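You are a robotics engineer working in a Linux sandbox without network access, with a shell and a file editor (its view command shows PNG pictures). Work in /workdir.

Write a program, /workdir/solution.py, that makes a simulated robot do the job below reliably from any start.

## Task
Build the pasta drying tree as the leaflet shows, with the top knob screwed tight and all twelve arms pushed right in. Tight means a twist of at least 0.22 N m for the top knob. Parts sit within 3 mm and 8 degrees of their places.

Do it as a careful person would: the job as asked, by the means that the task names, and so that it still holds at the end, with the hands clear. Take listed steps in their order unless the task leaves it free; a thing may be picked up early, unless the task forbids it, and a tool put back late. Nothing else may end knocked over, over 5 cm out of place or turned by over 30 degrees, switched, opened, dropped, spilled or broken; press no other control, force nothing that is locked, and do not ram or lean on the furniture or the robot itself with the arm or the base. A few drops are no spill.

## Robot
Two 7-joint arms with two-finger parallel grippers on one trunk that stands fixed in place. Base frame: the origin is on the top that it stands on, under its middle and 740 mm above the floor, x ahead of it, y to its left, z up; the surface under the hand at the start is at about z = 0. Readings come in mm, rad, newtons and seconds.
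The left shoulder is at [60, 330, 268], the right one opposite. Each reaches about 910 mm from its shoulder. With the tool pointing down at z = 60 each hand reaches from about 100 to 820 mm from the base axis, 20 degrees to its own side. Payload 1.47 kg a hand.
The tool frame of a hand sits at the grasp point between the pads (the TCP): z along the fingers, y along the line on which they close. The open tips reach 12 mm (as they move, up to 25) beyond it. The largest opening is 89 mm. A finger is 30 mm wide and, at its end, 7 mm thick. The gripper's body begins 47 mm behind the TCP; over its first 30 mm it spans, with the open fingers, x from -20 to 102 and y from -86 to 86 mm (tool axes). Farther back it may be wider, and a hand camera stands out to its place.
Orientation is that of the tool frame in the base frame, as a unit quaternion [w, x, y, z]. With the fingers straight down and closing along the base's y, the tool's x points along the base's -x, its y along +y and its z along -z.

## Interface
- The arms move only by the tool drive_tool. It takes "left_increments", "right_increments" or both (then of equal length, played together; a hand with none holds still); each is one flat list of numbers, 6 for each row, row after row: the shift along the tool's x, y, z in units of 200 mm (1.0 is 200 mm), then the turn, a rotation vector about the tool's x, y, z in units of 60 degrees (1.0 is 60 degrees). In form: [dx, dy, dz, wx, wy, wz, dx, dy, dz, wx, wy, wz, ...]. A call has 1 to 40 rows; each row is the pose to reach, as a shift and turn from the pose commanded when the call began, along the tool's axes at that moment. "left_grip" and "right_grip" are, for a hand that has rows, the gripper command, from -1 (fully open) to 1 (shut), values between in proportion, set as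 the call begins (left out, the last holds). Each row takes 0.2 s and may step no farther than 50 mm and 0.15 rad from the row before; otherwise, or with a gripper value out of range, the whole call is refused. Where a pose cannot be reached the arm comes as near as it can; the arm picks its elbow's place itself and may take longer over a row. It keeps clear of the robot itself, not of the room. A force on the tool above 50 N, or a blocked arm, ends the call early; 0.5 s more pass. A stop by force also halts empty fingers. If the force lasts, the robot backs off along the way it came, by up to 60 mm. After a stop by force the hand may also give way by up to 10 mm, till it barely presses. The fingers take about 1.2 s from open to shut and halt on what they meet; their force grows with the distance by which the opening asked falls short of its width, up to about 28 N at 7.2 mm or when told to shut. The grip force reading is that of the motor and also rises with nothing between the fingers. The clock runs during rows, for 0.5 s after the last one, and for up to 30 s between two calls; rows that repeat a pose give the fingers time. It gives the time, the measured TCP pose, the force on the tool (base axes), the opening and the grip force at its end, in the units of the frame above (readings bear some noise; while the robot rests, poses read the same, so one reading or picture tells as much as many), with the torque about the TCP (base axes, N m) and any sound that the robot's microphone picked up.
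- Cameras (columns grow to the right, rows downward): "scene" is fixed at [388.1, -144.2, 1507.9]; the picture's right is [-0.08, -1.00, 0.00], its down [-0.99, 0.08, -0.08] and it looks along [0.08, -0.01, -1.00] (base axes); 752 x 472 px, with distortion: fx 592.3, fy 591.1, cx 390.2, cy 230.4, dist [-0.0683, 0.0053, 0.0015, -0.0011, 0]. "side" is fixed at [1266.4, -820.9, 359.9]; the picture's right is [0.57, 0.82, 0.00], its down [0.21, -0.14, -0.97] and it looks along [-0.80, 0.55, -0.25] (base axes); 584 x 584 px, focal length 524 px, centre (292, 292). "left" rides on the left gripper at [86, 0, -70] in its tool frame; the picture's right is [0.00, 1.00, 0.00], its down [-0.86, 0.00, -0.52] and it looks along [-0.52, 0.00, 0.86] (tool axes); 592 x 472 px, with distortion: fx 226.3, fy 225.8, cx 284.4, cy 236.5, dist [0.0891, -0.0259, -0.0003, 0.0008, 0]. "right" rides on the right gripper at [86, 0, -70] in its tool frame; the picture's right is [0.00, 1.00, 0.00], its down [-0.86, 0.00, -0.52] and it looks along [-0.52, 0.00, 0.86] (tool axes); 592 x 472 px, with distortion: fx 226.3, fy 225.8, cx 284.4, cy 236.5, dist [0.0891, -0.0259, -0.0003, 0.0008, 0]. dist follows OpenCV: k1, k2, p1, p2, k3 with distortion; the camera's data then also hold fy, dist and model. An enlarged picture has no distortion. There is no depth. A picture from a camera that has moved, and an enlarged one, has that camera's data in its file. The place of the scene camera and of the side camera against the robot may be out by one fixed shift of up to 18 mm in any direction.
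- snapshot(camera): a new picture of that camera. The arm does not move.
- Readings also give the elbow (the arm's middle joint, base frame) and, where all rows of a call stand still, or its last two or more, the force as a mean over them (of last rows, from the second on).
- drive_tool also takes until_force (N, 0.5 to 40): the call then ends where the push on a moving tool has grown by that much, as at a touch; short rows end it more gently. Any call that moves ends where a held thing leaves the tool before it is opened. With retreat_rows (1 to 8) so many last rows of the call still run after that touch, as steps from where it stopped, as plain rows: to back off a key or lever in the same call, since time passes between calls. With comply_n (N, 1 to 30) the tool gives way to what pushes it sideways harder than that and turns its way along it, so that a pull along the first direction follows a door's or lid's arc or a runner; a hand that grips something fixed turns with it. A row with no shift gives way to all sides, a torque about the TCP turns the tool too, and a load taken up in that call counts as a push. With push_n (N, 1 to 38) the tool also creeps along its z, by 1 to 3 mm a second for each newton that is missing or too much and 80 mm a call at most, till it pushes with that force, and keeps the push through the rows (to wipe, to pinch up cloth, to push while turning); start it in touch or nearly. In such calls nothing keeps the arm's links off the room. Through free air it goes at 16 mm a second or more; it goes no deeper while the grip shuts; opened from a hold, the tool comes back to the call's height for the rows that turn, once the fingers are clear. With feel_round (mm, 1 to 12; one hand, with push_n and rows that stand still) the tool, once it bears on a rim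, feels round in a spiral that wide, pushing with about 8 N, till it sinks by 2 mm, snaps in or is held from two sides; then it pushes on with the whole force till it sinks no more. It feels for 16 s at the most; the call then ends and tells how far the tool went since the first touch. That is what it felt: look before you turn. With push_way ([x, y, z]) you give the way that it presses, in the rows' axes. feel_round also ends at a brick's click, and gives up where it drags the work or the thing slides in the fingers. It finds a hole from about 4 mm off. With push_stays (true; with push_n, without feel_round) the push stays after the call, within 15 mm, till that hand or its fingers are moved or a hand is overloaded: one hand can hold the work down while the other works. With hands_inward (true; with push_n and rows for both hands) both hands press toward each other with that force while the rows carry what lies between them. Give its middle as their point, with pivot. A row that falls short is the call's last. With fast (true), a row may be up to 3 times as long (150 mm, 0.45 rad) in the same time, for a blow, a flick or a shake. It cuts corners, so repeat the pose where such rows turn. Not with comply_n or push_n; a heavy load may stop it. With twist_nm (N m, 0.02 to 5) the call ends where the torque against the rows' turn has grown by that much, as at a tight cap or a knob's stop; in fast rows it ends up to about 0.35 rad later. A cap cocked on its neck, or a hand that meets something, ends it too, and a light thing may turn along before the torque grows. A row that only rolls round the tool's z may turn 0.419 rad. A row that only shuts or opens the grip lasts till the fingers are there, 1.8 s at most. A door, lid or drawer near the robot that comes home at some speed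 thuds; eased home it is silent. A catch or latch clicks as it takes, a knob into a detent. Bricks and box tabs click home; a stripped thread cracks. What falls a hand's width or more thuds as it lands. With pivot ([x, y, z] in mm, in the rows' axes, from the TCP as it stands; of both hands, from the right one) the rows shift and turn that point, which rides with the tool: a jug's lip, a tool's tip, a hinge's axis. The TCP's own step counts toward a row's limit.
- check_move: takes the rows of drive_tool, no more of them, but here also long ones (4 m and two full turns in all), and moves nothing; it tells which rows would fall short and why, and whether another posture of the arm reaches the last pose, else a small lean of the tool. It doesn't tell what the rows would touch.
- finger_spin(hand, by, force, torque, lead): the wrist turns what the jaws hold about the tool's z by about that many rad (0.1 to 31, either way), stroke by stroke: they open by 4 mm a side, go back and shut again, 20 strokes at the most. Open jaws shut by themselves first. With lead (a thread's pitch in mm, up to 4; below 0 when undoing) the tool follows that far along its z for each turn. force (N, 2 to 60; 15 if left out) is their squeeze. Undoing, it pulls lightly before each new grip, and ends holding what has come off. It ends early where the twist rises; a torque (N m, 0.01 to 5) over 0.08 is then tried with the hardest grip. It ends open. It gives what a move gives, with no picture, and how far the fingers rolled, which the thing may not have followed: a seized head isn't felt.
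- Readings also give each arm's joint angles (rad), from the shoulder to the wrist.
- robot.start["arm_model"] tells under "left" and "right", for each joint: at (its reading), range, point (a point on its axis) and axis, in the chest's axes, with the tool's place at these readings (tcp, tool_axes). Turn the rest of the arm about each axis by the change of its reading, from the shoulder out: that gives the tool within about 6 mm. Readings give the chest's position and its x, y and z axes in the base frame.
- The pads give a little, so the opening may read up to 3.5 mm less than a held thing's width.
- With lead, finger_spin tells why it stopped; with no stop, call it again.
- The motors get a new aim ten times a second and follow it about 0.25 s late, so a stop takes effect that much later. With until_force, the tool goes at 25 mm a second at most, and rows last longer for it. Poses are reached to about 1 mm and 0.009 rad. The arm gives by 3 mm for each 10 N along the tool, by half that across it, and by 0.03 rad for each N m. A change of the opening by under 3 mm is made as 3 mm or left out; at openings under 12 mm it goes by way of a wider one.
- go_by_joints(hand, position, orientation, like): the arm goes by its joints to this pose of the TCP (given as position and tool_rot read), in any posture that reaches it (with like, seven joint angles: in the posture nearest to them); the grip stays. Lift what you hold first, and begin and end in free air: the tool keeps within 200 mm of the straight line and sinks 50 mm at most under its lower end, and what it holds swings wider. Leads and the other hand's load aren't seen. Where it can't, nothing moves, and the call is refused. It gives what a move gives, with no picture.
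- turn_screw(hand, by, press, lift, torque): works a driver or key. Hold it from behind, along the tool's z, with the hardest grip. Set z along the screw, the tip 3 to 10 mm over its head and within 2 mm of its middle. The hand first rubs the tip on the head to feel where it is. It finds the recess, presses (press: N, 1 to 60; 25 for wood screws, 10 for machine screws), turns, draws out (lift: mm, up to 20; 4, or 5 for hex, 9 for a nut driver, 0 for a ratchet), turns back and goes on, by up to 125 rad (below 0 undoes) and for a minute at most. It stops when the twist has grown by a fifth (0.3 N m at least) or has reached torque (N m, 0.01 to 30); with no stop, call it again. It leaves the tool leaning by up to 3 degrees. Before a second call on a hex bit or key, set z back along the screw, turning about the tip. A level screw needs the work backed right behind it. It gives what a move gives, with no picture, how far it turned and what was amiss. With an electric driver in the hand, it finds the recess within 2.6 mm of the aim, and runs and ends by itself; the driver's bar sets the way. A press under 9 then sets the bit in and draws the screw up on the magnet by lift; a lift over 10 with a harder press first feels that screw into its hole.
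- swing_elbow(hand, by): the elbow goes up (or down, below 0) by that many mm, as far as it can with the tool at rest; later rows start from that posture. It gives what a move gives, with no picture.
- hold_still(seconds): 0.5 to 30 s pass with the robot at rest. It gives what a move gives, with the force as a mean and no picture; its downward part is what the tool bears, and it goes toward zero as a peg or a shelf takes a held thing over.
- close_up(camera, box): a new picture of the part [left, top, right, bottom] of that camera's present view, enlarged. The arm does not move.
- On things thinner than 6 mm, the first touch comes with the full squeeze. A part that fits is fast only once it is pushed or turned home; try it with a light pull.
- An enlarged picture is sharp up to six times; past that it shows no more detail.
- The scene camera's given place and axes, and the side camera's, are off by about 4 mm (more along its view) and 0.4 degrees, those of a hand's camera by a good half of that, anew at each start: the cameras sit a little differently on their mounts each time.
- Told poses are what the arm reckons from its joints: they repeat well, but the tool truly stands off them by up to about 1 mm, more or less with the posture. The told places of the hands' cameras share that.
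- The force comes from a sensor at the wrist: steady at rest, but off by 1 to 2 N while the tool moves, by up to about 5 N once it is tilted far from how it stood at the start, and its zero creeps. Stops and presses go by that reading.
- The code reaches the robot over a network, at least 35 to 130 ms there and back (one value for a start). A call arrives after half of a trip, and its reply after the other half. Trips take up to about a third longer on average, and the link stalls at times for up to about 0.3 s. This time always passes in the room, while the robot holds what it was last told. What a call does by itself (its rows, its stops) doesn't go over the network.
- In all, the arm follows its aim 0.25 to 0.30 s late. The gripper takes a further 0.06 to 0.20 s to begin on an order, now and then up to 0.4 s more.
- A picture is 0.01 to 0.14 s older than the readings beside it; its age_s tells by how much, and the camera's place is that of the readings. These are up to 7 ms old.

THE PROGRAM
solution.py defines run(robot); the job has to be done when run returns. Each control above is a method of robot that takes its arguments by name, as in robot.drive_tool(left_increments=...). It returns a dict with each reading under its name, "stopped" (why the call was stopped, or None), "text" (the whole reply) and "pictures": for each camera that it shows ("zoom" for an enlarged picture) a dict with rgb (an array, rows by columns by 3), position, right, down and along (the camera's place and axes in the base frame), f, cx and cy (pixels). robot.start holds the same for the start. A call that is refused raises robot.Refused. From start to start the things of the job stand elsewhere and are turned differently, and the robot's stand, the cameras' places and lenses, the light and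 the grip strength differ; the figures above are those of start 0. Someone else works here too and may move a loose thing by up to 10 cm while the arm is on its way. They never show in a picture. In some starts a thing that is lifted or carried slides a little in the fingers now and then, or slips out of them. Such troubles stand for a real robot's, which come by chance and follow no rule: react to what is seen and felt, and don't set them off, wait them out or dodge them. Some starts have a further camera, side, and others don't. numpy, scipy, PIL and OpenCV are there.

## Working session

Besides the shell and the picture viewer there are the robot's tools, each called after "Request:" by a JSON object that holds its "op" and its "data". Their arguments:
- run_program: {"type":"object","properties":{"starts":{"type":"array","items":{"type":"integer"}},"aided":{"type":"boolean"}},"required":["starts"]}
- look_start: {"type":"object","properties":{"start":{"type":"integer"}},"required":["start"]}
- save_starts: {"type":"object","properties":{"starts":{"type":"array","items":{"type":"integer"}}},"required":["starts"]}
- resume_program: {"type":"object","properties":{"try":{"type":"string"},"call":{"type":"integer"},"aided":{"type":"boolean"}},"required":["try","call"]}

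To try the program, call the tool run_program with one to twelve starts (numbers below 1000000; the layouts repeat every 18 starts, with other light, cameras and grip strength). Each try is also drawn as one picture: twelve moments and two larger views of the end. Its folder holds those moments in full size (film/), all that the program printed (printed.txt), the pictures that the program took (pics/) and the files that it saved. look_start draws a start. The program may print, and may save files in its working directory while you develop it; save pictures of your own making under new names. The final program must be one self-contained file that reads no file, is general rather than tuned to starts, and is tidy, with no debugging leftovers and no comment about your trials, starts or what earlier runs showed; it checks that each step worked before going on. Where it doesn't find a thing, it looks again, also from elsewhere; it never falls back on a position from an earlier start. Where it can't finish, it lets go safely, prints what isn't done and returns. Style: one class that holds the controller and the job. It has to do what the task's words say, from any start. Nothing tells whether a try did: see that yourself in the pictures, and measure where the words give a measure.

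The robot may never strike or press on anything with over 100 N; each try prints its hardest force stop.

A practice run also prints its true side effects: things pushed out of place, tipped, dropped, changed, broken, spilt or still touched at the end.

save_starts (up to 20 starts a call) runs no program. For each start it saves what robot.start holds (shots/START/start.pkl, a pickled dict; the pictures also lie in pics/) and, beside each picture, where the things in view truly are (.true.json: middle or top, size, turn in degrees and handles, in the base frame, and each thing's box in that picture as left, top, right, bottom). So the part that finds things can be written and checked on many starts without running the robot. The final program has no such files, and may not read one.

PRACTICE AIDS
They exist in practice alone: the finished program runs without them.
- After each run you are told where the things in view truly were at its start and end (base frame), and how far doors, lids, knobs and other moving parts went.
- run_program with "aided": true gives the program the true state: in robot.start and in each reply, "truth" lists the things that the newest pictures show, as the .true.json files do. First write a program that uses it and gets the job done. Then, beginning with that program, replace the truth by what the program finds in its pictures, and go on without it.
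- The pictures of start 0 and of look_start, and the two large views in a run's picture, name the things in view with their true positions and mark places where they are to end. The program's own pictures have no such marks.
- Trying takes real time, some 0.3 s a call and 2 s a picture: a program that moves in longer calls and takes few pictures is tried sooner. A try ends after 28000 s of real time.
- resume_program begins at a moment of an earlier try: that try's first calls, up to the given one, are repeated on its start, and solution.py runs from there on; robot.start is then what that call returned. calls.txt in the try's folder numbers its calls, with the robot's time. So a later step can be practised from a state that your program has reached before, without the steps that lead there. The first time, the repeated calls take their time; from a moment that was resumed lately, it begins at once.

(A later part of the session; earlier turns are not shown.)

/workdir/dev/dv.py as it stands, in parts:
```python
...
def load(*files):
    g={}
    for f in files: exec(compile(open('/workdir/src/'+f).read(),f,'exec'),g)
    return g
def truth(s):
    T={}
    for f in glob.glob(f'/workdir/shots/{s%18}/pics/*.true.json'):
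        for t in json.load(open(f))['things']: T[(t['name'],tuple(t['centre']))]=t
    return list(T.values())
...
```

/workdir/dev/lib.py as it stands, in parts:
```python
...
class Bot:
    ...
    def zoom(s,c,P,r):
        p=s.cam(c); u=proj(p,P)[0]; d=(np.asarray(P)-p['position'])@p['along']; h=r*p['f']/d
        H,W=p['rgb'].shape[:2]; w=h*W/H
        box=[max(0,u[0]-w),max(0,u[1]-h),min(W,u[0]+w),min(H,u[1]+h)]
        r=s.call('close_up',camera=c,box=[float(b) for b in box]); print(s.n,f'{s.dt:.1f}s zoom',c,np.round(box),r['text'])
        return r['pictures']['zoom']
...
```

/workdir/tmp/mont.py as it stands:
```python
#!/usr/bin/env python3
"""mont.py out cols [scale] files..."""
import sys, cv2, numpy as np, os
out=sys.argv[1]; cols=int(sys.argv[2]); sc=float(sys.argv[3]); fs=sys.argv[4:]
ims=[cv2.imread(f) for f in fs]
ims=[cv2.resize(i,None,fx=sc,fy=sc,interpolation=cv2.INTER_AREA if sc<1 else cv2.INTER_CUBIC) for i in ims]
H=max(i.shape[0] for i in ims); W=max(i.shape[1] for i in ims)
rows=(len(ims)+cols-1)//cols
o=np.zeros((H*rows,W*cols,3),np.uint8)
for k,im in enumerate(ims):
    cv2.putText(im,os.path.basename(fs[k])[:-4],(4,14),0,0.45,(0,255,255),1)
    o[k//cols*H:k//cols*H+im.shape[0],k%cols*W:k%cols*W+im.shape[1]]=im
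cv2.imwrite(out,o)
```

Request:
{"op": "run_program", "data": {"starts": [12,0]}}

```text
start 12: the program ran to its end; ended at 431 s after 372 calls; force stops 0; side effects: none; picture: runs/015_start12/film.png
truly, at the start (base frame, mm): marble foot middle [353.0, -303.0, 22.0], turned -66.0 degrees; beech post middle [551.0, -92.0, 30.0], turned 39.0 degrees; noodle wand middle [521.0, -139.0, 21.0], turned 39.0 degrees; beech spacer middle [402.0, -65.0, 10.0], turned -24.0 degrees; cherry hub middle [525.0, -379.0, 14.0], turned -145.0 degrees; drying arm middle [805.0, -262.0, 6.0], turned 131.0 degrees; drying arm middle [760.0, -372.0, 22.0], turned 134.0 degrees; drying arm middle [733.0, -398.0, 22.0], turned 134.0 degrees; drying arm middle [707.0, -423.0, 22.0], turned 134.0 degrees; drying arm middle [682.0, -448.0, 22.0], turned 134.0 degrees; drying arm middle [656.0, -473.0, 22.0], turned 134.0 degrees; walnut hub middle [584.0, -522.0, 14.0], turned -37.0 degrees; drying arm middle [259.0, 68.0, 22.0], turned 135.0 degrees; drying arm middle [233.0, 43.0, 22.0], turned 135.0 degrees; drying arm middle [207.0, 17.0, 22.0], turned 135.0 degrees; drying arm middle [181.0, -8.0, 22.0], turned 135.0 degrees
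truly, at the end (base frame, mm): marble foot middle [353.0, -303.0, 22.0], turned -66.0 degrees; beech post middle [512.0, -250.0, 14.0], turned 41.0 degrees; noodle wand middle [520.0, -139.0, 21.0], turned 39.0 degrees; beech spacer middle [402.0, -65.0, 10.0], turned -24.0 degrees; cherry hub middle [525.0, -379.0, 14.0], turned -145.0 degrees; drying arm middle [805.0, -262.0, 6.0], turned 131.0 degrees; drying arm middle [760.0, -372.0, 22.0], turned 134.0 degrees; drying arm middle [733.0, -398.0, 22.0], turned 134.0 degrees; drying arm middle [707.0, -423.0, 22.0], turned 134.0 degrees; drying arm middle [682.0, -448.0, 22.0], turned 134.0 degrees; drying arm middle [656.0, -473.0, 22.0], turned 134.0 degrees; walnut hub middle [584.0, -522.0, 14.0], turned -37.0 degrees; drying arm middle [259.0, 68.0, 22.0], turned 135.0 degrees; drying arm middle [233.0, 43.0, 22.0], turned 135.0 degrees; drying arm middle [207.0, 17.0, 22.0], turned 135.0 degrees; drying arm middle [181.0, -8.0, 22.0], turned 135.0 degrees
332 384   locate right [-0.04 -0.03 -1.08] [ 0.   -0.   -0.01] [0.86 0.69]
336 389   ! drive_tool stopped in row 6 (right hand): the force on the tool changed by as much as was asked
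336 389     13 [-0.1 -0.8 -2.7] [-0.2 -0.   0. ] [ 0.5 -0.4  1.4]
337 390     13 [-0.  -0.5 -2.7] [-0.2 -0.1  0.2] [ 0.9 -0.9  7. ]
338 391     13 [-0.2  0.1 -2.6] [-0.3 -0.2 -0.2] [ 1.9 -1.8 13.2]
338 391     0 [-0.2  0.1 -2.6] [-0.3 -0.2 -0.2] [ 1.9 -1.8 13.2]
339 392     0 [ 0.  -0.1 -2.8] [ 0.2  0.1 -0.4] [-0.5  0.2  0.5]
339 392 seat post 22.36 [ 0.1 -0.2  0.2]
341 394   hold right post [-0.81 -0.08 -1.21] [ 0.05  0.7  -0.03] [0.8]
341 394        [-0.1  -0.04 -0.05] [ 0.01 -0.03 -0.  ] [0.68]
341 394   locate right [ 0.22  0.46 -1.07] [ 0.   -0.   -4.36] [0.8  0.66]
345 399   ! drive_tool stopped in row 5 (right hand): the force on the tool changed by as much as was asked
345 399     13 [-0.7 -0.3 -2.5] [-0.2  0.2 -0. ] [-0.   0.1  1.6]
346 400     13 [-0.7 -0.4 -2.4] [-0.3 -0.1 -0.2] [-0.8 -0.9  7.3]
347 401     13 [-0.4  0.  -2.5] [-0.1  0.  -0. ] [ 0.1 -1.4 13.4]
347 401     0 [-0.4  0.  -2.5] [-0.1  0.  -0. ] [ 0.1 -1.4 13.4]
348 402     0 [ 0.4 -0.2 -2.6] [ 0.3  0.2 -0. ] [-0.9  0.3  1.1]
349 403     0 [ 0.3  0.5 -2.7] [ 0.2 -0.1  0.1] [ 0.5 -0.5  1.5]
350 404     0 [-0.3  0.2 -2. ] [0.2 0.1 0. ] [-0.  -0.2  0.4]
350 404 seat post 22.5 [-0.9 -0.2 -0.1]
352 405   hold right post [ 1.42  0.01 -2.19] [-0.01 -1.23  0.02] [0.87]
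352 405   locate right [ 0.1  -0.63 -1.05] [ 0.   -0.    1.23] [0.83 0.87]
356 410   ! drive_tool stopped in row 5 (right hand): the force on the tool changed by as much as was asked
356 410     13 [-0.4 -0.2 -2.1] [0.1 0.  0.1] [0.3 0.1 1.1]
357 411     13 [-0.7  0.1 -1.7] [-0.2  0.2  0.1] [ 0.3 -1.1  6.4]
358 412     13 [-0.5  0.4 -1.7] [-0.1  0.  -0. ] [ 1.3 -1.1 11.9]
359 413     13 [-0.7  0.4 -1.7] [0.  0.1 0. ] [ 1.5 -0.4 14.2]
359 413     0 [-0.7  0.4 -1.7] [0.  0.1 0. ] [ 1.5 -0.4 14.2]
360 414     0 [-0.4  0.6 -2.3] [0.3 0.3 0. ] [-1.6  0.   3.5]
361 415     0 [ 2.2 -0.9 -1.4] [ 0.2 -0.4  0.1] [ 0.2 -0.   0. ]
361 415 seat post 23.28 [-0.7 -0.1 -0.3]
Could not fit the post: the post does not go in
366 422   hold right post [ 1.86 -0.02 -6.34] [ 0.02 -1.08  0.  ] [0.79]
368 425   ! drive_tool stopped in row 6 (right hand): the force on the tool changed by as much as was asked
Not done: fit the post; fit the wand; fit the cherry; fit the spacer; fit the walnut; fit the knob; screw the knob tight; push in 12 arms
372 431 end cpu 37 real 453

start 0: the program ran to its end; ended at 409 s after 361 calls; force stops 0; side effects: none; picture: runs/015_start0/film.png
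truly, at the start (base frame, mm): marble foot middle [405.0, -214.0, 22.0], turned -43.0 degrees; beech post middle [556.0, -63.0, 30.0], turned 51.0 degrees; noodle wand middle [536.0, -115.0, 21.0], turned 51.0 degrees; beech spacer middle [133.0, -224.0, 10.0], turned 109.0 degrees; cherry hub middle [610.0, -290.0, 14.0], turned -73.0 degrees; drying arm middle [725.0, -387.0, 22.0], turned 160.0 degrees; drying arm middle [713.0, -421.0, 22.0], turned 160.0 degrees; drying arm middle [701.0, -456.0, 22.0], turned 160.0 degrees; drying arm middle [689.0, -490.0, 22.0], turned 160.0 degrees; drying arm middle [677.0, -523.0, 22.0], turned 160.0 degrees; drying arm middle [665.0, -557.0, 22.0], turned 160.0 degrees; walnut hub middle [511.0, -436.0, 14.0], turned -1.0 degrees; drying arm middle [394.0, 163.0, 6.0], turned -10.0 degrees; drying arm middle [328.0, 107.0, 22.0], turned 155.0 degrees; drying arm middle [312.0, 74.0, 22.0], turned 155.0 degrees; drying arm middle [297.0, 41.0, 22.0], turned 155.0 degrees
truly, at the end (base frame, mm): marble foot middle [405.0, -214.0, 22.0], turned -43.0 degrees; beech post middle [407.0, -370.0, 14.0], turned -69.0 degrees; noodle wand middle [535.0, -115.0, 21.0], turned 51.0 degrees; beech spacer middle [133.0, -224.0, 10.0], turned 109.0 degrees; cherry hub middle [610.0, -290.0, 14.0], turned -73.0 degrees; drying arm middle [725.0, -387.0, 22.0], turned 160.0 degrees; drying arm middle [713.0, -421.0, 22.0], turned 160.0 degrees; drying arm middle [701.0, -456.0, 22.0], turned 160.0 degrees; drying arm middle [689.0, -490.0, 22.0], turned 160.0 degrees; drying arm middle [677.0, -523.0, 22.0], turned 160.0 degrees; drying arm middle [665.0, -557.0, 22.0], turned 160.0 degrees; walnut hub middle [511.0, -436.0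, 14.0], turned -1.0 degrees; drying arm middle [394.0, 163.0, 6.0], turned -10.0 degrees; drying arm middle [328.0, 107.0, 22.0], turned 155.0 degrees; drying arm middle [312.0, 74.0, 22.0], turned 155.0 degrees; drying arm middle [297.0, 41.0, 22.0], turned 155.0 degrees
sked
324 366     13 [ 0.3  0.2 -2.4] [-0.1 -0.1 -0.1] [ 0.5 -0.2  1.6]
325 367     13 [ 0.3  0.1 -2.4] [ 0.1 -0.3  0.5] [ 2.5 -0.6  6.9]
326 368     13 [-0.1  0.2 -2.4] [ 0.1 -0.3  0.5] [ 2.4 -1.6 12.1]
326 368     0 [-0.1  0.2 -2.4] [ 0.1 -0.3  0.5] [ 2.4 -1.6 12.1]
327 369     0 [-0.1  0.4 -2.3] [ 0.2  0.3 -0. ] [ 0.6 -0.2  1.5]
328 370     0 [-0.2  0.3 -2.3] [ 0.2  0.3 -0. ] [ 0.6 -0.1  1.2]
329 371     0 [-0.1 -0.1 -1.8] [-0.1  0.1  0. ] [-0.7  0.2  0. ]
329 371 seat post 22.64 [0.2 0.6 0. ]
331 372   hold right post [0.06 0.06 1.02] [ 0.02 -0.1  -0.01] [0.79]
331 372        [-0.03  0.06  0.05] [ 0.02 -0.03 -0.03] [0.79]
331 372   locate right [ 0.02  0.04 -0.92] [ 0.   -0.   -0.12] [0.71 0.79]
335 378   ! drive_tool stopped in row 6 (right hand): the force on the tool changed by as much as was asked
335 378     13 [ 0.1 -0.4 -2.4] [-0.2 -0.1 -0.1] [ 0.2 -0.1  0.7]
336 379     13 [-0.1 -0.3 -2.4] [-0.2 -0.2 -0.2] [ 1.8 -2.   7.5]
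337 380     13 [-0.4  0.2 -2.4] [-0.1 -0.1 -0.2] [ 2.3 -2.  12.1]
337 380     0 [-0.4  0.2 -2.4] [-0.1 -0.1 -0.2] [ 2.3 -2.  12.1]
338 381     0 [-0.6  0.5 -2.3] [0.2 0.5 0.2] [ 0.9 -1.1  1.6]
339 382     0 [-0.9  0.8 -1.8] [0.3 0.3 0.2] [ 0.2 -0.1  0.1]
339 382 seat post 22.64 [-0.3  0.   0.2]
341 383   hold right post [0.09 0.02 0.16] [-0.    0.09  0.01] [0.88]
341 383        [0.13 0.02 0.01] [0.   0.05 0.01] [0.9]
341 383   locate right [ 0.43 -0.03 -0.95] [ 0.  -0.  -0.8] [0.73 0.9 ]
345 388   ! drive_tool stopped in row 5 (right hand): the force on the tool changed by as much as was asked
345 388     13 [ 0.  -0.4 -1.3] [-0.5 -0.1  0.1] [ 0.7 -0.   1. ]
346 390     13 [ 0.1 -0.3 -1.3] [-0.3 -0.1  0.3] [ 2.  -0.8  6.3]
347 390     13 [ 0.  -0.  -1.5] [ 0.1 -0.2 -0. ] [ 1.3 -1.3 10.3]
348 392     13 [-0.2  0.1 -1.5] [-0. -0.  0.] [ 1.6 -1.7 13.3]
348 392     0 [-0.2  0.1 -1.5] [-0. -0.  0.] [ 1.6 -1.7 13.3]
349 392     0 [-0.5 -0.2 -1.4] [ 0.3  0.2 -0. ] [ 0.3 -0.3  5.6]
350 394     0 [ 0.4  1.  -0.7] [ 0.4  0.1 -0.1] [-0.3 -0.1  0. ]
350 394 seat post 23.46 [-0.5  0.6  0.2]
Could not fit the post: the post does not go in
355 400   hold right post [ 0.13 -0.14 -0.25] [-0.02 -0.2   0.05] [0.92]
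355 400        [-0.04 -0.1   0.  ] [-0.   -0.05  0.03] [0.93]
357 403   ! drive_tool stopped in row 6 (right hand): the force on the tool changed by as much as was asked
Not done: fit the post; fit the wand; fit the cherry; fit the spacer; fit the walnut; fit the knob; screw the knob tight; push in 12 arms
361 409 end cpu 20 real 417
```

```bash
cd /workdir; for s in 12 0; do grep -v '  ! drive' runs/015_start$s/printed.txt | cut -c1-170 | sed -n '/== stand/,$p' | head -36; grep -e 'seat post' runs/015_start$s/printed.txt | awk '{printf "%s ", $5} NR%4==0 {printf "| "}'; echo; done; R=runs/015_start12; ls $R/*.jpg | head -5;  python3 tmp/mont.py tmp/a.png 3 1 $(ls $R/*.jpg | sed -n 1,3p) $(ls runs/015_start0/*.jpg | sed -n 1,3p)
```

```text
50 68 == stand the foot cpu 31 real 84
50 68 site [ 353.66 -303.72    0.  ] 1.68 0.0 [inf inf inf inf 2.1 1.4 0.9 0.7 5.1 1.4 1.7 inf inf inf inf]
50 68 == fit the post cpu 32 real 84
50 68 fetch post [('left', 4.7), ('right', 1.8)]
55 78 measure post [551.68 -91.82  30.73] [128.87   0.65] [0.99, 0.99] True
58 84 take right post [ 0.21 -0.26 -0.56] 27.9
65 93   hold right post [-0.9   0.09 -1.23] [ 0.    1.08 -0.02] [0.81]
65 93        [ 0.13 -0.03 -0.04] [-0.02  0.1   0.05] [0.74]
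65 93   locate right [ 0.24 -1.26 -0.77] [-0.   -0.   -0.53] [0.82 0.74]
69 98     13 [-0.5  1.4 -0.7] [ 0.2 -0.  -0.4] [-0.1 -0.5  1.6]
70 99     13 [ 0.1 -0.1 -0.3] [0.1 0.  0.1] [ 0.2 -0.2  2.5]
71 100     13 [ 0.4 -0.4 -0.3] [-0.2 -0.2  0.1] [ 0.3 -0.8  6.9]
72 101     13 [-0.1 -0.4 -0.4] [-0.5 -0.2  0.2] [ 1.1 -1.7 15.8]
72 101     0 [-0.1 -0.4 -0.4] [-0.5 -0.2  0.2] [ 1.1 -1.7 15.8]
73 102     0 [-0.8  0.5 -0.6] [ 0.3  0.1 -0.4] [ 0.6 -1.   5.2]
74 103     0 [ 0.2 -0.   1. ] [0.3 0.2 0.2] [-0.  -0.5  0.1]
74 103 seat post 24.58 [-0.8 -0.2 -1. ]
76 104   hold right post [-0.64  0.29 -1.29] [-0.15  0.32  0.16] [0.9]
76 104        [-0.19  0.21 -0.06] [-0.15 -0.02  0.24] [0.87]
76 104   locate right [-0.22 -0.08 -0.92] [ 0.   -0.   -0.27] [0.8  0.86]
80 110     13 [ -0.2  -0.2 -10.3] [ 0.1  0.2 -0. ] [0.3 0.3 0.1]
81 111     13 [ -0.4  -0.7 -10.1] [-0.6 -0.   0.2] [ 1.1 -0.9  6.4]
82 112     13 [ -0.5  -0.7 -10.3] [-0.5  0.2  0.1] [ 0.6 -1.3 11.6]
83 113     13 [ -0.3  -0.1 -10.6] [-0.1 -0.2  0.1] [ 1.1 -1.8 12.1]
83 113     0 [ -0.3  -0.1 -10.6] [-0.1 -0.2  0.1] [ 1.1 -1.8 12.1]
84 114     0 [ -0.3   0.1 -10.5] [ 0.3  0.3 -0.1] [-2.6 -0.9  1. ]
84 114 seat post 14.45 [1.6 1.7 0.3]
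86 115   hold right post [ 0.19 -0.09 -0.43] [ 0.22 -1.43 -0.23] [0.89]
86 115        [-0.11 -0.05  0.  ] [ 0.11 -0.05 -0.19] [0.64]
86 115   locate right [-0.01  0.01 -0.81] [ 0.   -0.   -0.33] [0.83 0.64]
90 120     13 [ 0.1  0.6 -3.4] [ 0.4  0.1 -0.5] [-0.1 -0.   1.4]
91 121     13 [ 0.   0.5 -3.4] [-0.  -0.1 -0. ] [ 0.8 -0.4  6.9]
92 122     13 [-0.3  1.1 -3.3] [-0.2 -0.1  0.1] [ 1.5 -0.2 12.5]
92 122     0 [-0.3  1.1 -3.3] [-0.2 -0.1  0.1] [ 1.5 -0.2 12.5]
93 123     0 [-0.4 -1.3 -3.2] [0.2 0.3 0.1] [-0.5  0.8  1.7]
94 124     0 [-0.2 -0.3 -2.6] [0.1 0.2 0.1] [-0.1 -0.4  0.6]
24.58 14.45 21.73 22.23 | 22.18 23.38 23.57 23.65 | 21.74 21.66 22.02 23.02 | 22.27 23.32 23.64 22.79 | 22.78 22.47 23.74 23.57 | 20.05 22.72 22.86 22.25 | 22.41 22.36 22.5 23.28 | 
22 28 == stand the foot cpu 14 real 37
22 28 site [ 407.78 -211.4     0.  ] 0.85 0.0 [inf inf inf 3.4 0.8 0.4 0.2 0.4 0.7 0.8 1.8 inf inf inf inf]
22 28 == fit the post cpu 14 real 38
22 28 fetch post [('left', 4.6), ('right', 2.6)]
28 41 measure post [554.9  -62.18  27.91] [140.72   0.8 ] [0.92, 0.93] True
31 47 take right post [ 0.11  0.78 -0.21] 28.1
38 56   hold right post [ 1.2  -0.02  1.16] [-0.12  1.28  0.16] [0.9]
38 56        [ 0.22  0.08 -0.05] [-0.01  0.1   0.02] [0.49]
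38 56   locate right [ 2.03 -1.75 -0.96] [ 0.   -0.    0.15] [0.66 0.46]
42 61     13 [1.1 0.9 0.7] [ 0.2 -0.3  0.2] [0.4 0.1 1.1]
43 62     13 [0.5 0.8 0.7] [-0.  -0.2  0.1] [2.  0.1 6.5]
44 63     13 [0.  1.  0.7] [ 0.1 -0.2  0.1] [ 2.7 -0.1 11.3]
45 64     13 [-0.2  1.   0.5] [ 0.2 -0.  -0.5] [ 3.7 -0.3 14.9]
45 64     0 [-0.2  1.   0.5] [ 0.2 -0.  -0.5] [ 3.7 -0.3 14.9]
46 65     0 [-0.8  0.6  0.4] [ 0.3  0.3 -0.1] [1.  1.5 3.9]
47 66     0 [-0.8 -2.1  0.9] [-0.2  0.3  0.1] [0.  0.  0.1]
47 66 seat post 25.55 [-0.5  0.1  0.3]
49 67   hold right post [ 1.92  0.22 -2.14] [-0.08  0.43  0.09] [0.93]
49 67   locate right [ 0.07  0.09 -0.89] [ 0.   -0.   -0.09] [0.7  0.93]
53 72     13 [ 0.2 -0.7 -2.9] [-0.2 -0.1  0.1] [ 0.1 -0.1  1.1]
54 73     13 [ 0.2 -0.7 -2.9] [-0.3 -0.2  0.3] [ 1.4 -1.   6.9]
55 74     13 [ 0.2 -0.6 -2.9] [-0.3 -0.3  0.2] [ 2.2 -1.3 12.2]
55 74     0 [ 0.2 -0.6 -2.9] [-0.3 -0.3  0.2] [ 2.2 -1.3 12.2]
56 75     0 [ 0.  -0.6 -2.9] [-0.2  0.1 -0. ] [ 0.2 -1.5  4.4]
57 76     0 [ 0.1  1.2 -1.3] [0.5 0.  0.1] [-0.2 -0.2  0. ]
57 76 seat post 22.1 [-0.7  0.3  0.4]
59 77   hold right post [-0.2   0.03 -0.1 ] [ 0.03  0.01 -0.03] [0.8]
59 77        [-0.12  0.02 -0.01] [ 0.02 -0.04 -0.03] [0.79]
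59 77   locate right [-0.19  0.13 -0.79] [ 0.   -0.    0.02] [0.64 0.79]
63 83     13 [ 0.3 -0.9 -2.9] [-0.4 -0.   0.1] [-0.4 -0.3  1.4]
64 84     13 [ 0.4 -1.  -2.9] [-0.4 -0.  -0.4] [ 0.9 -1.8  7.2]
65 85     13 [ 0.5 -0.6 -2.9] [-0.2 -0.4 -0.1] [ 0.8 -2.1 11.9]
66 86     13 [ 0.2 -0.2 -2.9] [ 0.  -0.2 -0.1] [ 2.1 -2.3 15.1]
66 86     0 [ 0.2 -0.2 -2.9] [ 0.  -0.2 -0.1] [ 2.1 -2.3 15.1]
67 87     0 [ 0.2 -0.  -2.9] [ 0.1 -0.  -0.1] [ 1.2 -1.8  5. ]
68 88     0 [-0.7  1.8 -1.2] [ 0.6  0.1 -0.1] [-0.2 -0.5  0.1]
25.55 22.1 22.07 23.03 | 22.22 23.88 23.34 23.31 | 22.31 22.29 22.31 23.22 | 22.22 23.46 23.43 23.1 | 21.93 22.0 22.25 22.89 | 22.16 21.28 23.04 23.84 | 22.81 22.64 22.64 23.46 | 
runs/015_start12/fit0055_1.jpg
runs/015_start12/fit0065_2.jpg
runs/015_start12/fit0065_3.jpg
runs/015_start12/fit0076_4.jpg
runs/015_start12/fit0076_5.jpg
```

View /workdir/tmp/a.png

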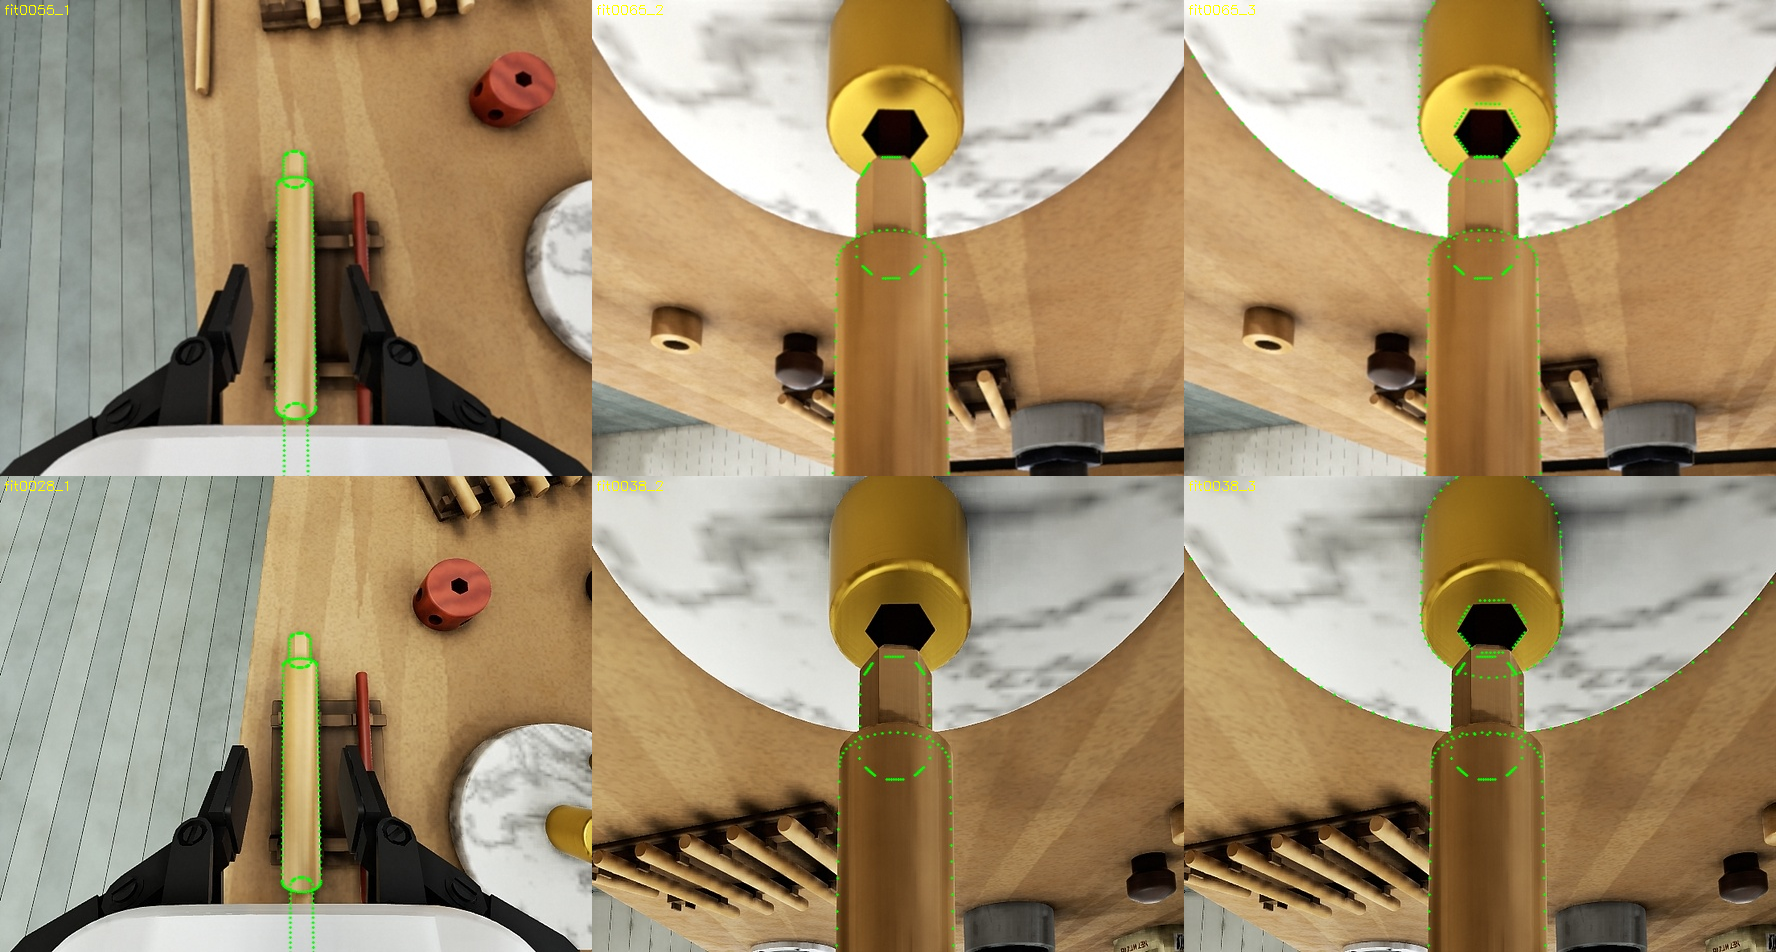

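```bash
cd /workdir && ls runs/015_start12/pics | grep png | sed -n 1,60p | tr '\n' ' '; python3 - <<'E'
import sys; sys.path.insert(0,'/workdir/dev')
from dv import *
for t in truth(12):
    if 'arm' not in t['name']: print(t)
ims=[]
for f in ('015_start12/pics/065_zoom','015_start0/pics/038_zoom','015_start12/pics/076_zoom','015_start12/pics/086_zoom'):
    im=cv2.imread(f'/workdir/runs/{f}.png'); print(f,im.shape,json.load(open(f'/workdir/runs/{f}.json')))
    ims.append(cv2.resize(im[40:290,210:395],None,fx=2.6,fy=2.6,interpolation=cv2.INTER_CUBIC))
cv2.imwrite('/workdir/tmp/a.png',np.hstack(ims))
E
```

```text
000_left.png 000_right.png 000_scene.png 000_side.png 002_left.png 003_right.png 004_left.png 006_left.png 007_right.png 010_right.png 014_right.png 016_right.png 017_zoom.png 022_left.png 024_left.png 025_zoom.png 028_right.png 031_right.png 032_zoom.png 035_left.png 037_left.png 038_zoom.png 042_right.png 044_right.png 045_zoom.png 048_left.png 050_left.png 051_zoom.png 056_left.png 059_left.png 060_zoom.png 066_zoom.png 079_zoom.png 092_zoom.png 104_zoom.png 115_zoom.png 130_zoom.png 142_zoom.png 154_zoom.png 164_zoom.png 176_zoom.png 189_zoom.png 202_zoom.png 213_zoom.png 227_zoom.png 239_zoom.png 248_zoom.png 258_zoom.png 270_zoom.png 279_zoom.png 291_zoom.png 303_zoom.png 316_zoom.png 326_zoom.png 338_zoom.png 349_zoom.png 361_zoom.png 372_zoom.png 381_zoom.png 393_zoom.png {'name': 'marble foot', 'centre': [353.0, -303.0, 22.0], 'size': [170.0, 170.0, 44.0], 'yaw': -66.0, 'tilt': 0, 'foot_top_z': [0.0, 44.0], 'box': [21, 53, 175, 196]}
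{'name': 'beech post', 'centre': [551.0, -92.0, 30.0], 'size': [28.0, 28.0, 275.0], 'yaw': 39.0, 'tilt': 90, 'foot_top_z': [15.0, 45.0], 'box': [209, 215, 330, 297]}
{'name': 'noodle wand', 'centre': [521.0, -139.0, 21.0], 'size': [16.0, 16.0, 180.0], 'yaw': 39.0, 'tilt': 90, 'foot_top_z': [12.0, 30.0], 'box': [201, 210, 280, 269]}
{'name': 'beech spacer', 'centre': [402.0, -65.0, 10.0], 'size': [32.0, 30.0, 20.0], 'yaw': -24.0, 'tilt': 0, 'foot_top_z': [0.0, 20.0], 'box': [268, 162, 289, 186]}
{'name': 'cherry hub', 'centre': [525.0, -379.0, 14.0], 'size': [57.0, 58.0, 28.0], 'yaw': -145.0, 'tilt': 0, 'foot_top_z': [0.0, 28.0], 'box': [74, 224, 123, 260]}
{'name': 'walnut hub', 'centre': [584.0, -522.0, 14.0], 'size': [58.0, 57.0, 28.0], 'yaw': -37.0, 'tilt': 0, 'foot_top_z': [0.0, 28.0], 'box': [4, 252, 56, 286]}[ WARN:0@0.009] global loadsave.cpp:275 findDecoder imread_('/workdir/runs/015_start12/pics/065_zoom.png'): can't open/read file: check file path/integrity
Traceback (most recent call last):
  File "<stdin>", line 7, in <module>
AttributeError: 'NoneType' object has no attribute 'shape'
```

View /workdir/tmp/a.png

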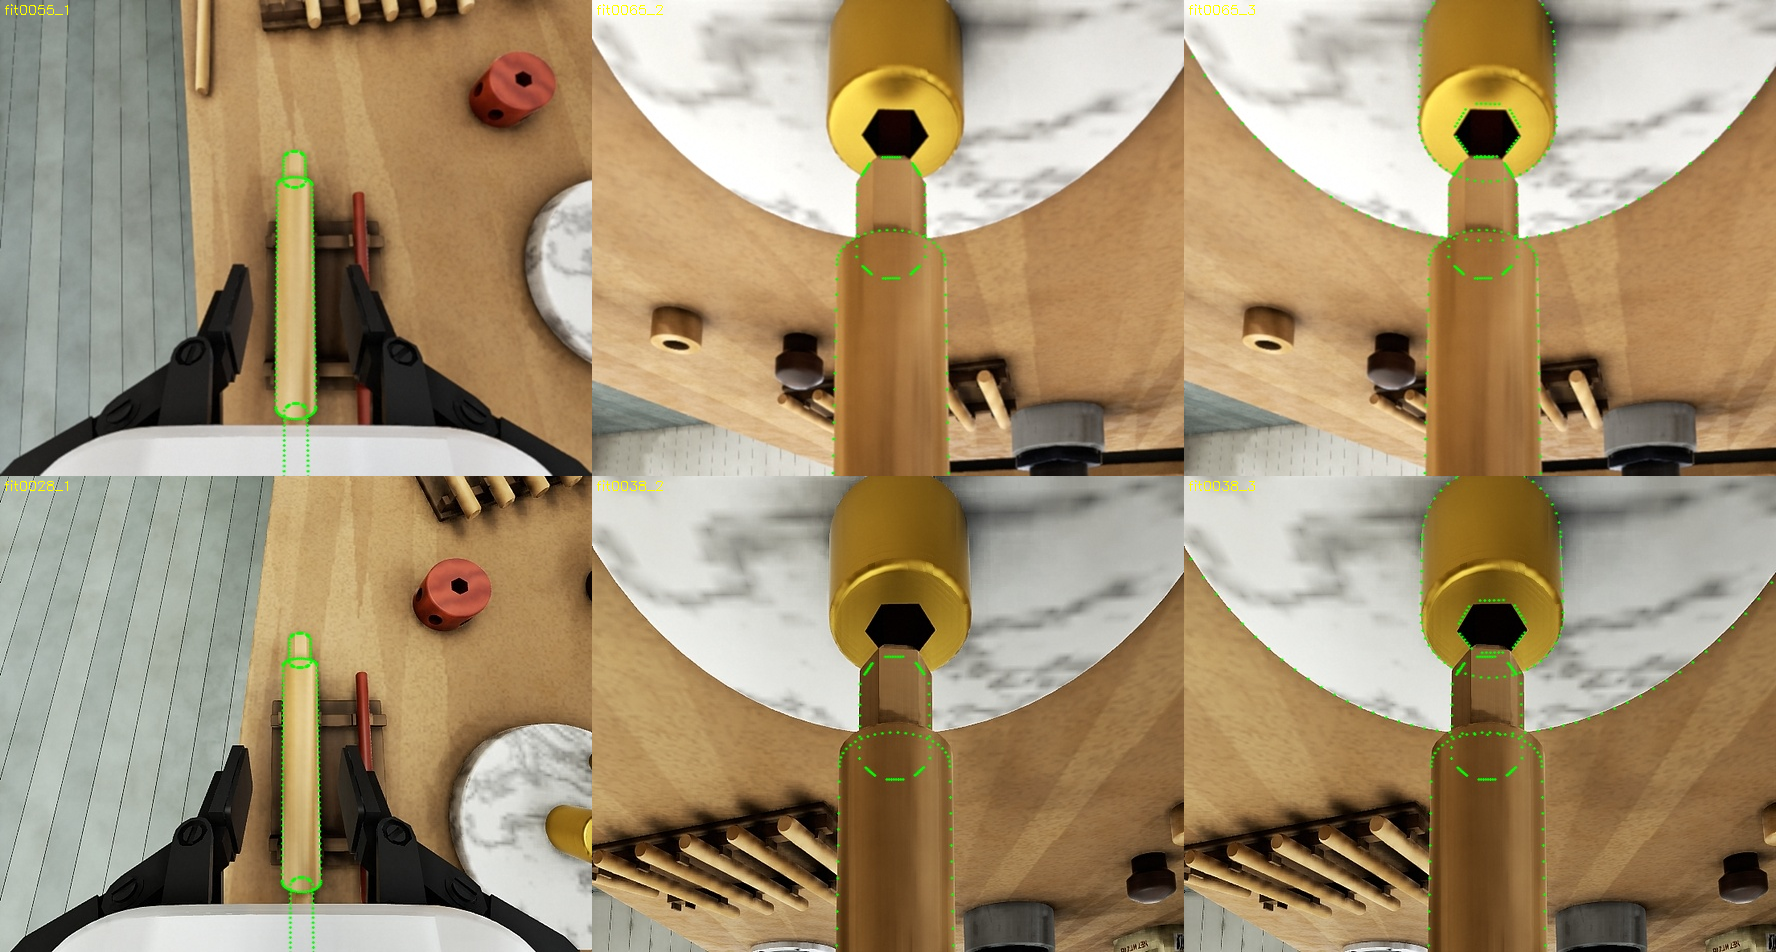

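```bash
cd /workdir && sed -n '1,12p;56,95p' runs/015_start12/calls.txt | tr '\n' ';'; tail -3 runs/015_start12/calls.txt; python3 - <<'E'
import sys; sys.path.insert(0,'/workdir/dev')
from dv import *
for s in range(18):
    print(s,[(t['name'].split()[1],t['centre'][2],t['tilt'],t['foot_top_z']) for t in truth(s) if 'post' in t['name'] or 'wand' in t['name']])
ims=[]
z0=sorted(glob.glob('/workdir/runs/015_start0/pics/*zoom.png')); print([z[-12:-9] for z in z0[:8]])
for f in ('/workdir/runs/015_start12/pics/066_zoom.png',z0[4],'/workdir/runs/015_start12/pics/079_zoom.png','/workdir/runs/015_start12/pics/092_zoom.png'):
    im=cv2.imread(f)
    ims.append(cv2.resize(im[40:290,210:395],None,fx=2.6,fy=2.6,interpolation=cv2.INTER_CUBIC))
print(json.load(open(f[:-3]+'json')))
cv2.imwrite('/workdir/tmp/a.png',np.hstack(ims))
E
```

```text
1 1.6 s drive_tool;2 1.7 s snapshot;3 1.8 s snapshot;4 1.9 s snapshot;5 3.5 s drive_tool;6 3.6 s snapshot;7 5.2 s snapshot;8 6.8 s drive_tool;9 6.8 s snapshot;10 10.0 s go_by_joints;11 11.7 s go_by_joints;12 11.8 s snapshot;56 79.3 s drive_tool;57 82.7 s drive_tool;58 84.5 s drive_tool;59 85.5 s drive_tool;60 86.7 s drive_tool;61 88.5 s go_by_joints;62 90.1 s go_by_joints;63 91.3 s go_by_joints;64 92.9 s drive_tool;65 93.0 s close_up;66 93.9 s drive_tool;67 95.1 s drive_tool;68 96.3 s drive_tool;69 97.8 s drive_tool;70 98.8 s drive_tool;71 99.8 s drive_tool;72 100.8 s drive_tool;73 101.8 s drive_tool;74 102.8 s drive_tool;75 103.8 s drive_tool;76 103.9 s close_up;77 104.8 s drive_tool;78 106.0 s drive_tool;79 107.3 s drive_tool;80 109.7 s drive_tool;81 110.8 s drive_tool;82 111.8 s drive_tool;83 112.8 s drive_tool;84 113.8 s drive_tool;85 115.0 s drive_tool;86 115.0 s close_up;87 116.0 s drive_tool;88 117.2 s drive_tool;89 118.4 s drive_tool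;90 120.2 s drive_tool;91 121.2 s drive_tool;92 122.2 s drive_tool;93 123.2 s drive_tool;94 124.2 s drive_tool;95 125.8 s drive_tool;370 428.1 s drive_tool
371 429.7 s go_by_joints
372 431.2 s go_by_joints
0 [('post', 30.0, 90, [15.0, 45.0]), ('wand', 21.0, 90, [12.0, 30.0])]
1 [('post', 30.0, 90, [15.0, 45.0]), ('wand', 21.0, 90, [12.0, 30.0])]
2 [('post', 30.0, 90, [15.0, 45.0]), ('wand', 21.0, 90, [12.0, 30.0])]
3 [('post', 30.0, 90, [15.0, 45.0]), ('wand', 21.0, 90, [12.0, 30.0])]
4 [('post', 30.0, 90, [15.0, 45.0]), ('wand', 21.0, 90, [12.0, 30.0])]
5 [('post', 30.0, 90, [15.0, 45.0]), ('wand', 21.0, 90, [12.0, 30.0])]
6 [('post', 30.0, 90, [15.0, 45.0]), ('wand', 21.0, 90, [12.0, 30.0])]
7 [('post', 30.0, 90, [15.0, 45.0]), ('wand', 21.0, 90, [12.0, 30.0])]
8 [('post', 30.0, 90, [15.0, 45.0]), ('wand', 21.0, 90, [12.0, 30.0])]
9 [('post', 30.0, 90, [15.0, 45.0]), ('wand', 21.0, 90, [12.0, 30.0])]
10 [('post', 30.0, 90, [15.0, 45.0]), ('wand', 21.0, 90, [12.0, 30.0])]
11 [('post', 30.0, 90, [15.0, 45.0]), ('wand', 21.0, 90, [12.0, 30.0])]
12 [('post', 30.0, 90, [15.0, 45.0]), ('wand', 21.0, 90, [12.0, 30.0])]
13 [('post', 30.0, 90, [15.0, 45.0]), ('wand', 21.0, 90, [12.0, 30.0])]
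14 [('post', 30.0, 90, [15.0, 45.0]), ('wand', 21.0, 90, [12.0, 30.0])]
15 [('post', 30.0, 90, [15.0, 45.0]), ('wand', 21.0, 90, [12.0, 30.0])]
16 [('post', 30.0, 90, [15.0, 45.0]), ('wand', 21.0, 90, [12.0, 30.0])]
17 [('post', 30.0, 90, [15.0, 45.0]), ('wand', 21.0, 90, [12.0, 30.0])]
['019', '026', '035', '047', '060', '072', '085', '099']
{'position': [401.4, -410.4, 158.3], 'right': [-0.9051, -0.4254, -0.0005], 'down': [-0.0622, 0.1313, 0.9894], 'along': [-0.4208, 0.8954, -0.1453], 'f': 480.1, 'cx': 301.0, 'cy': 472.9, 'age_s': 0.016}
```

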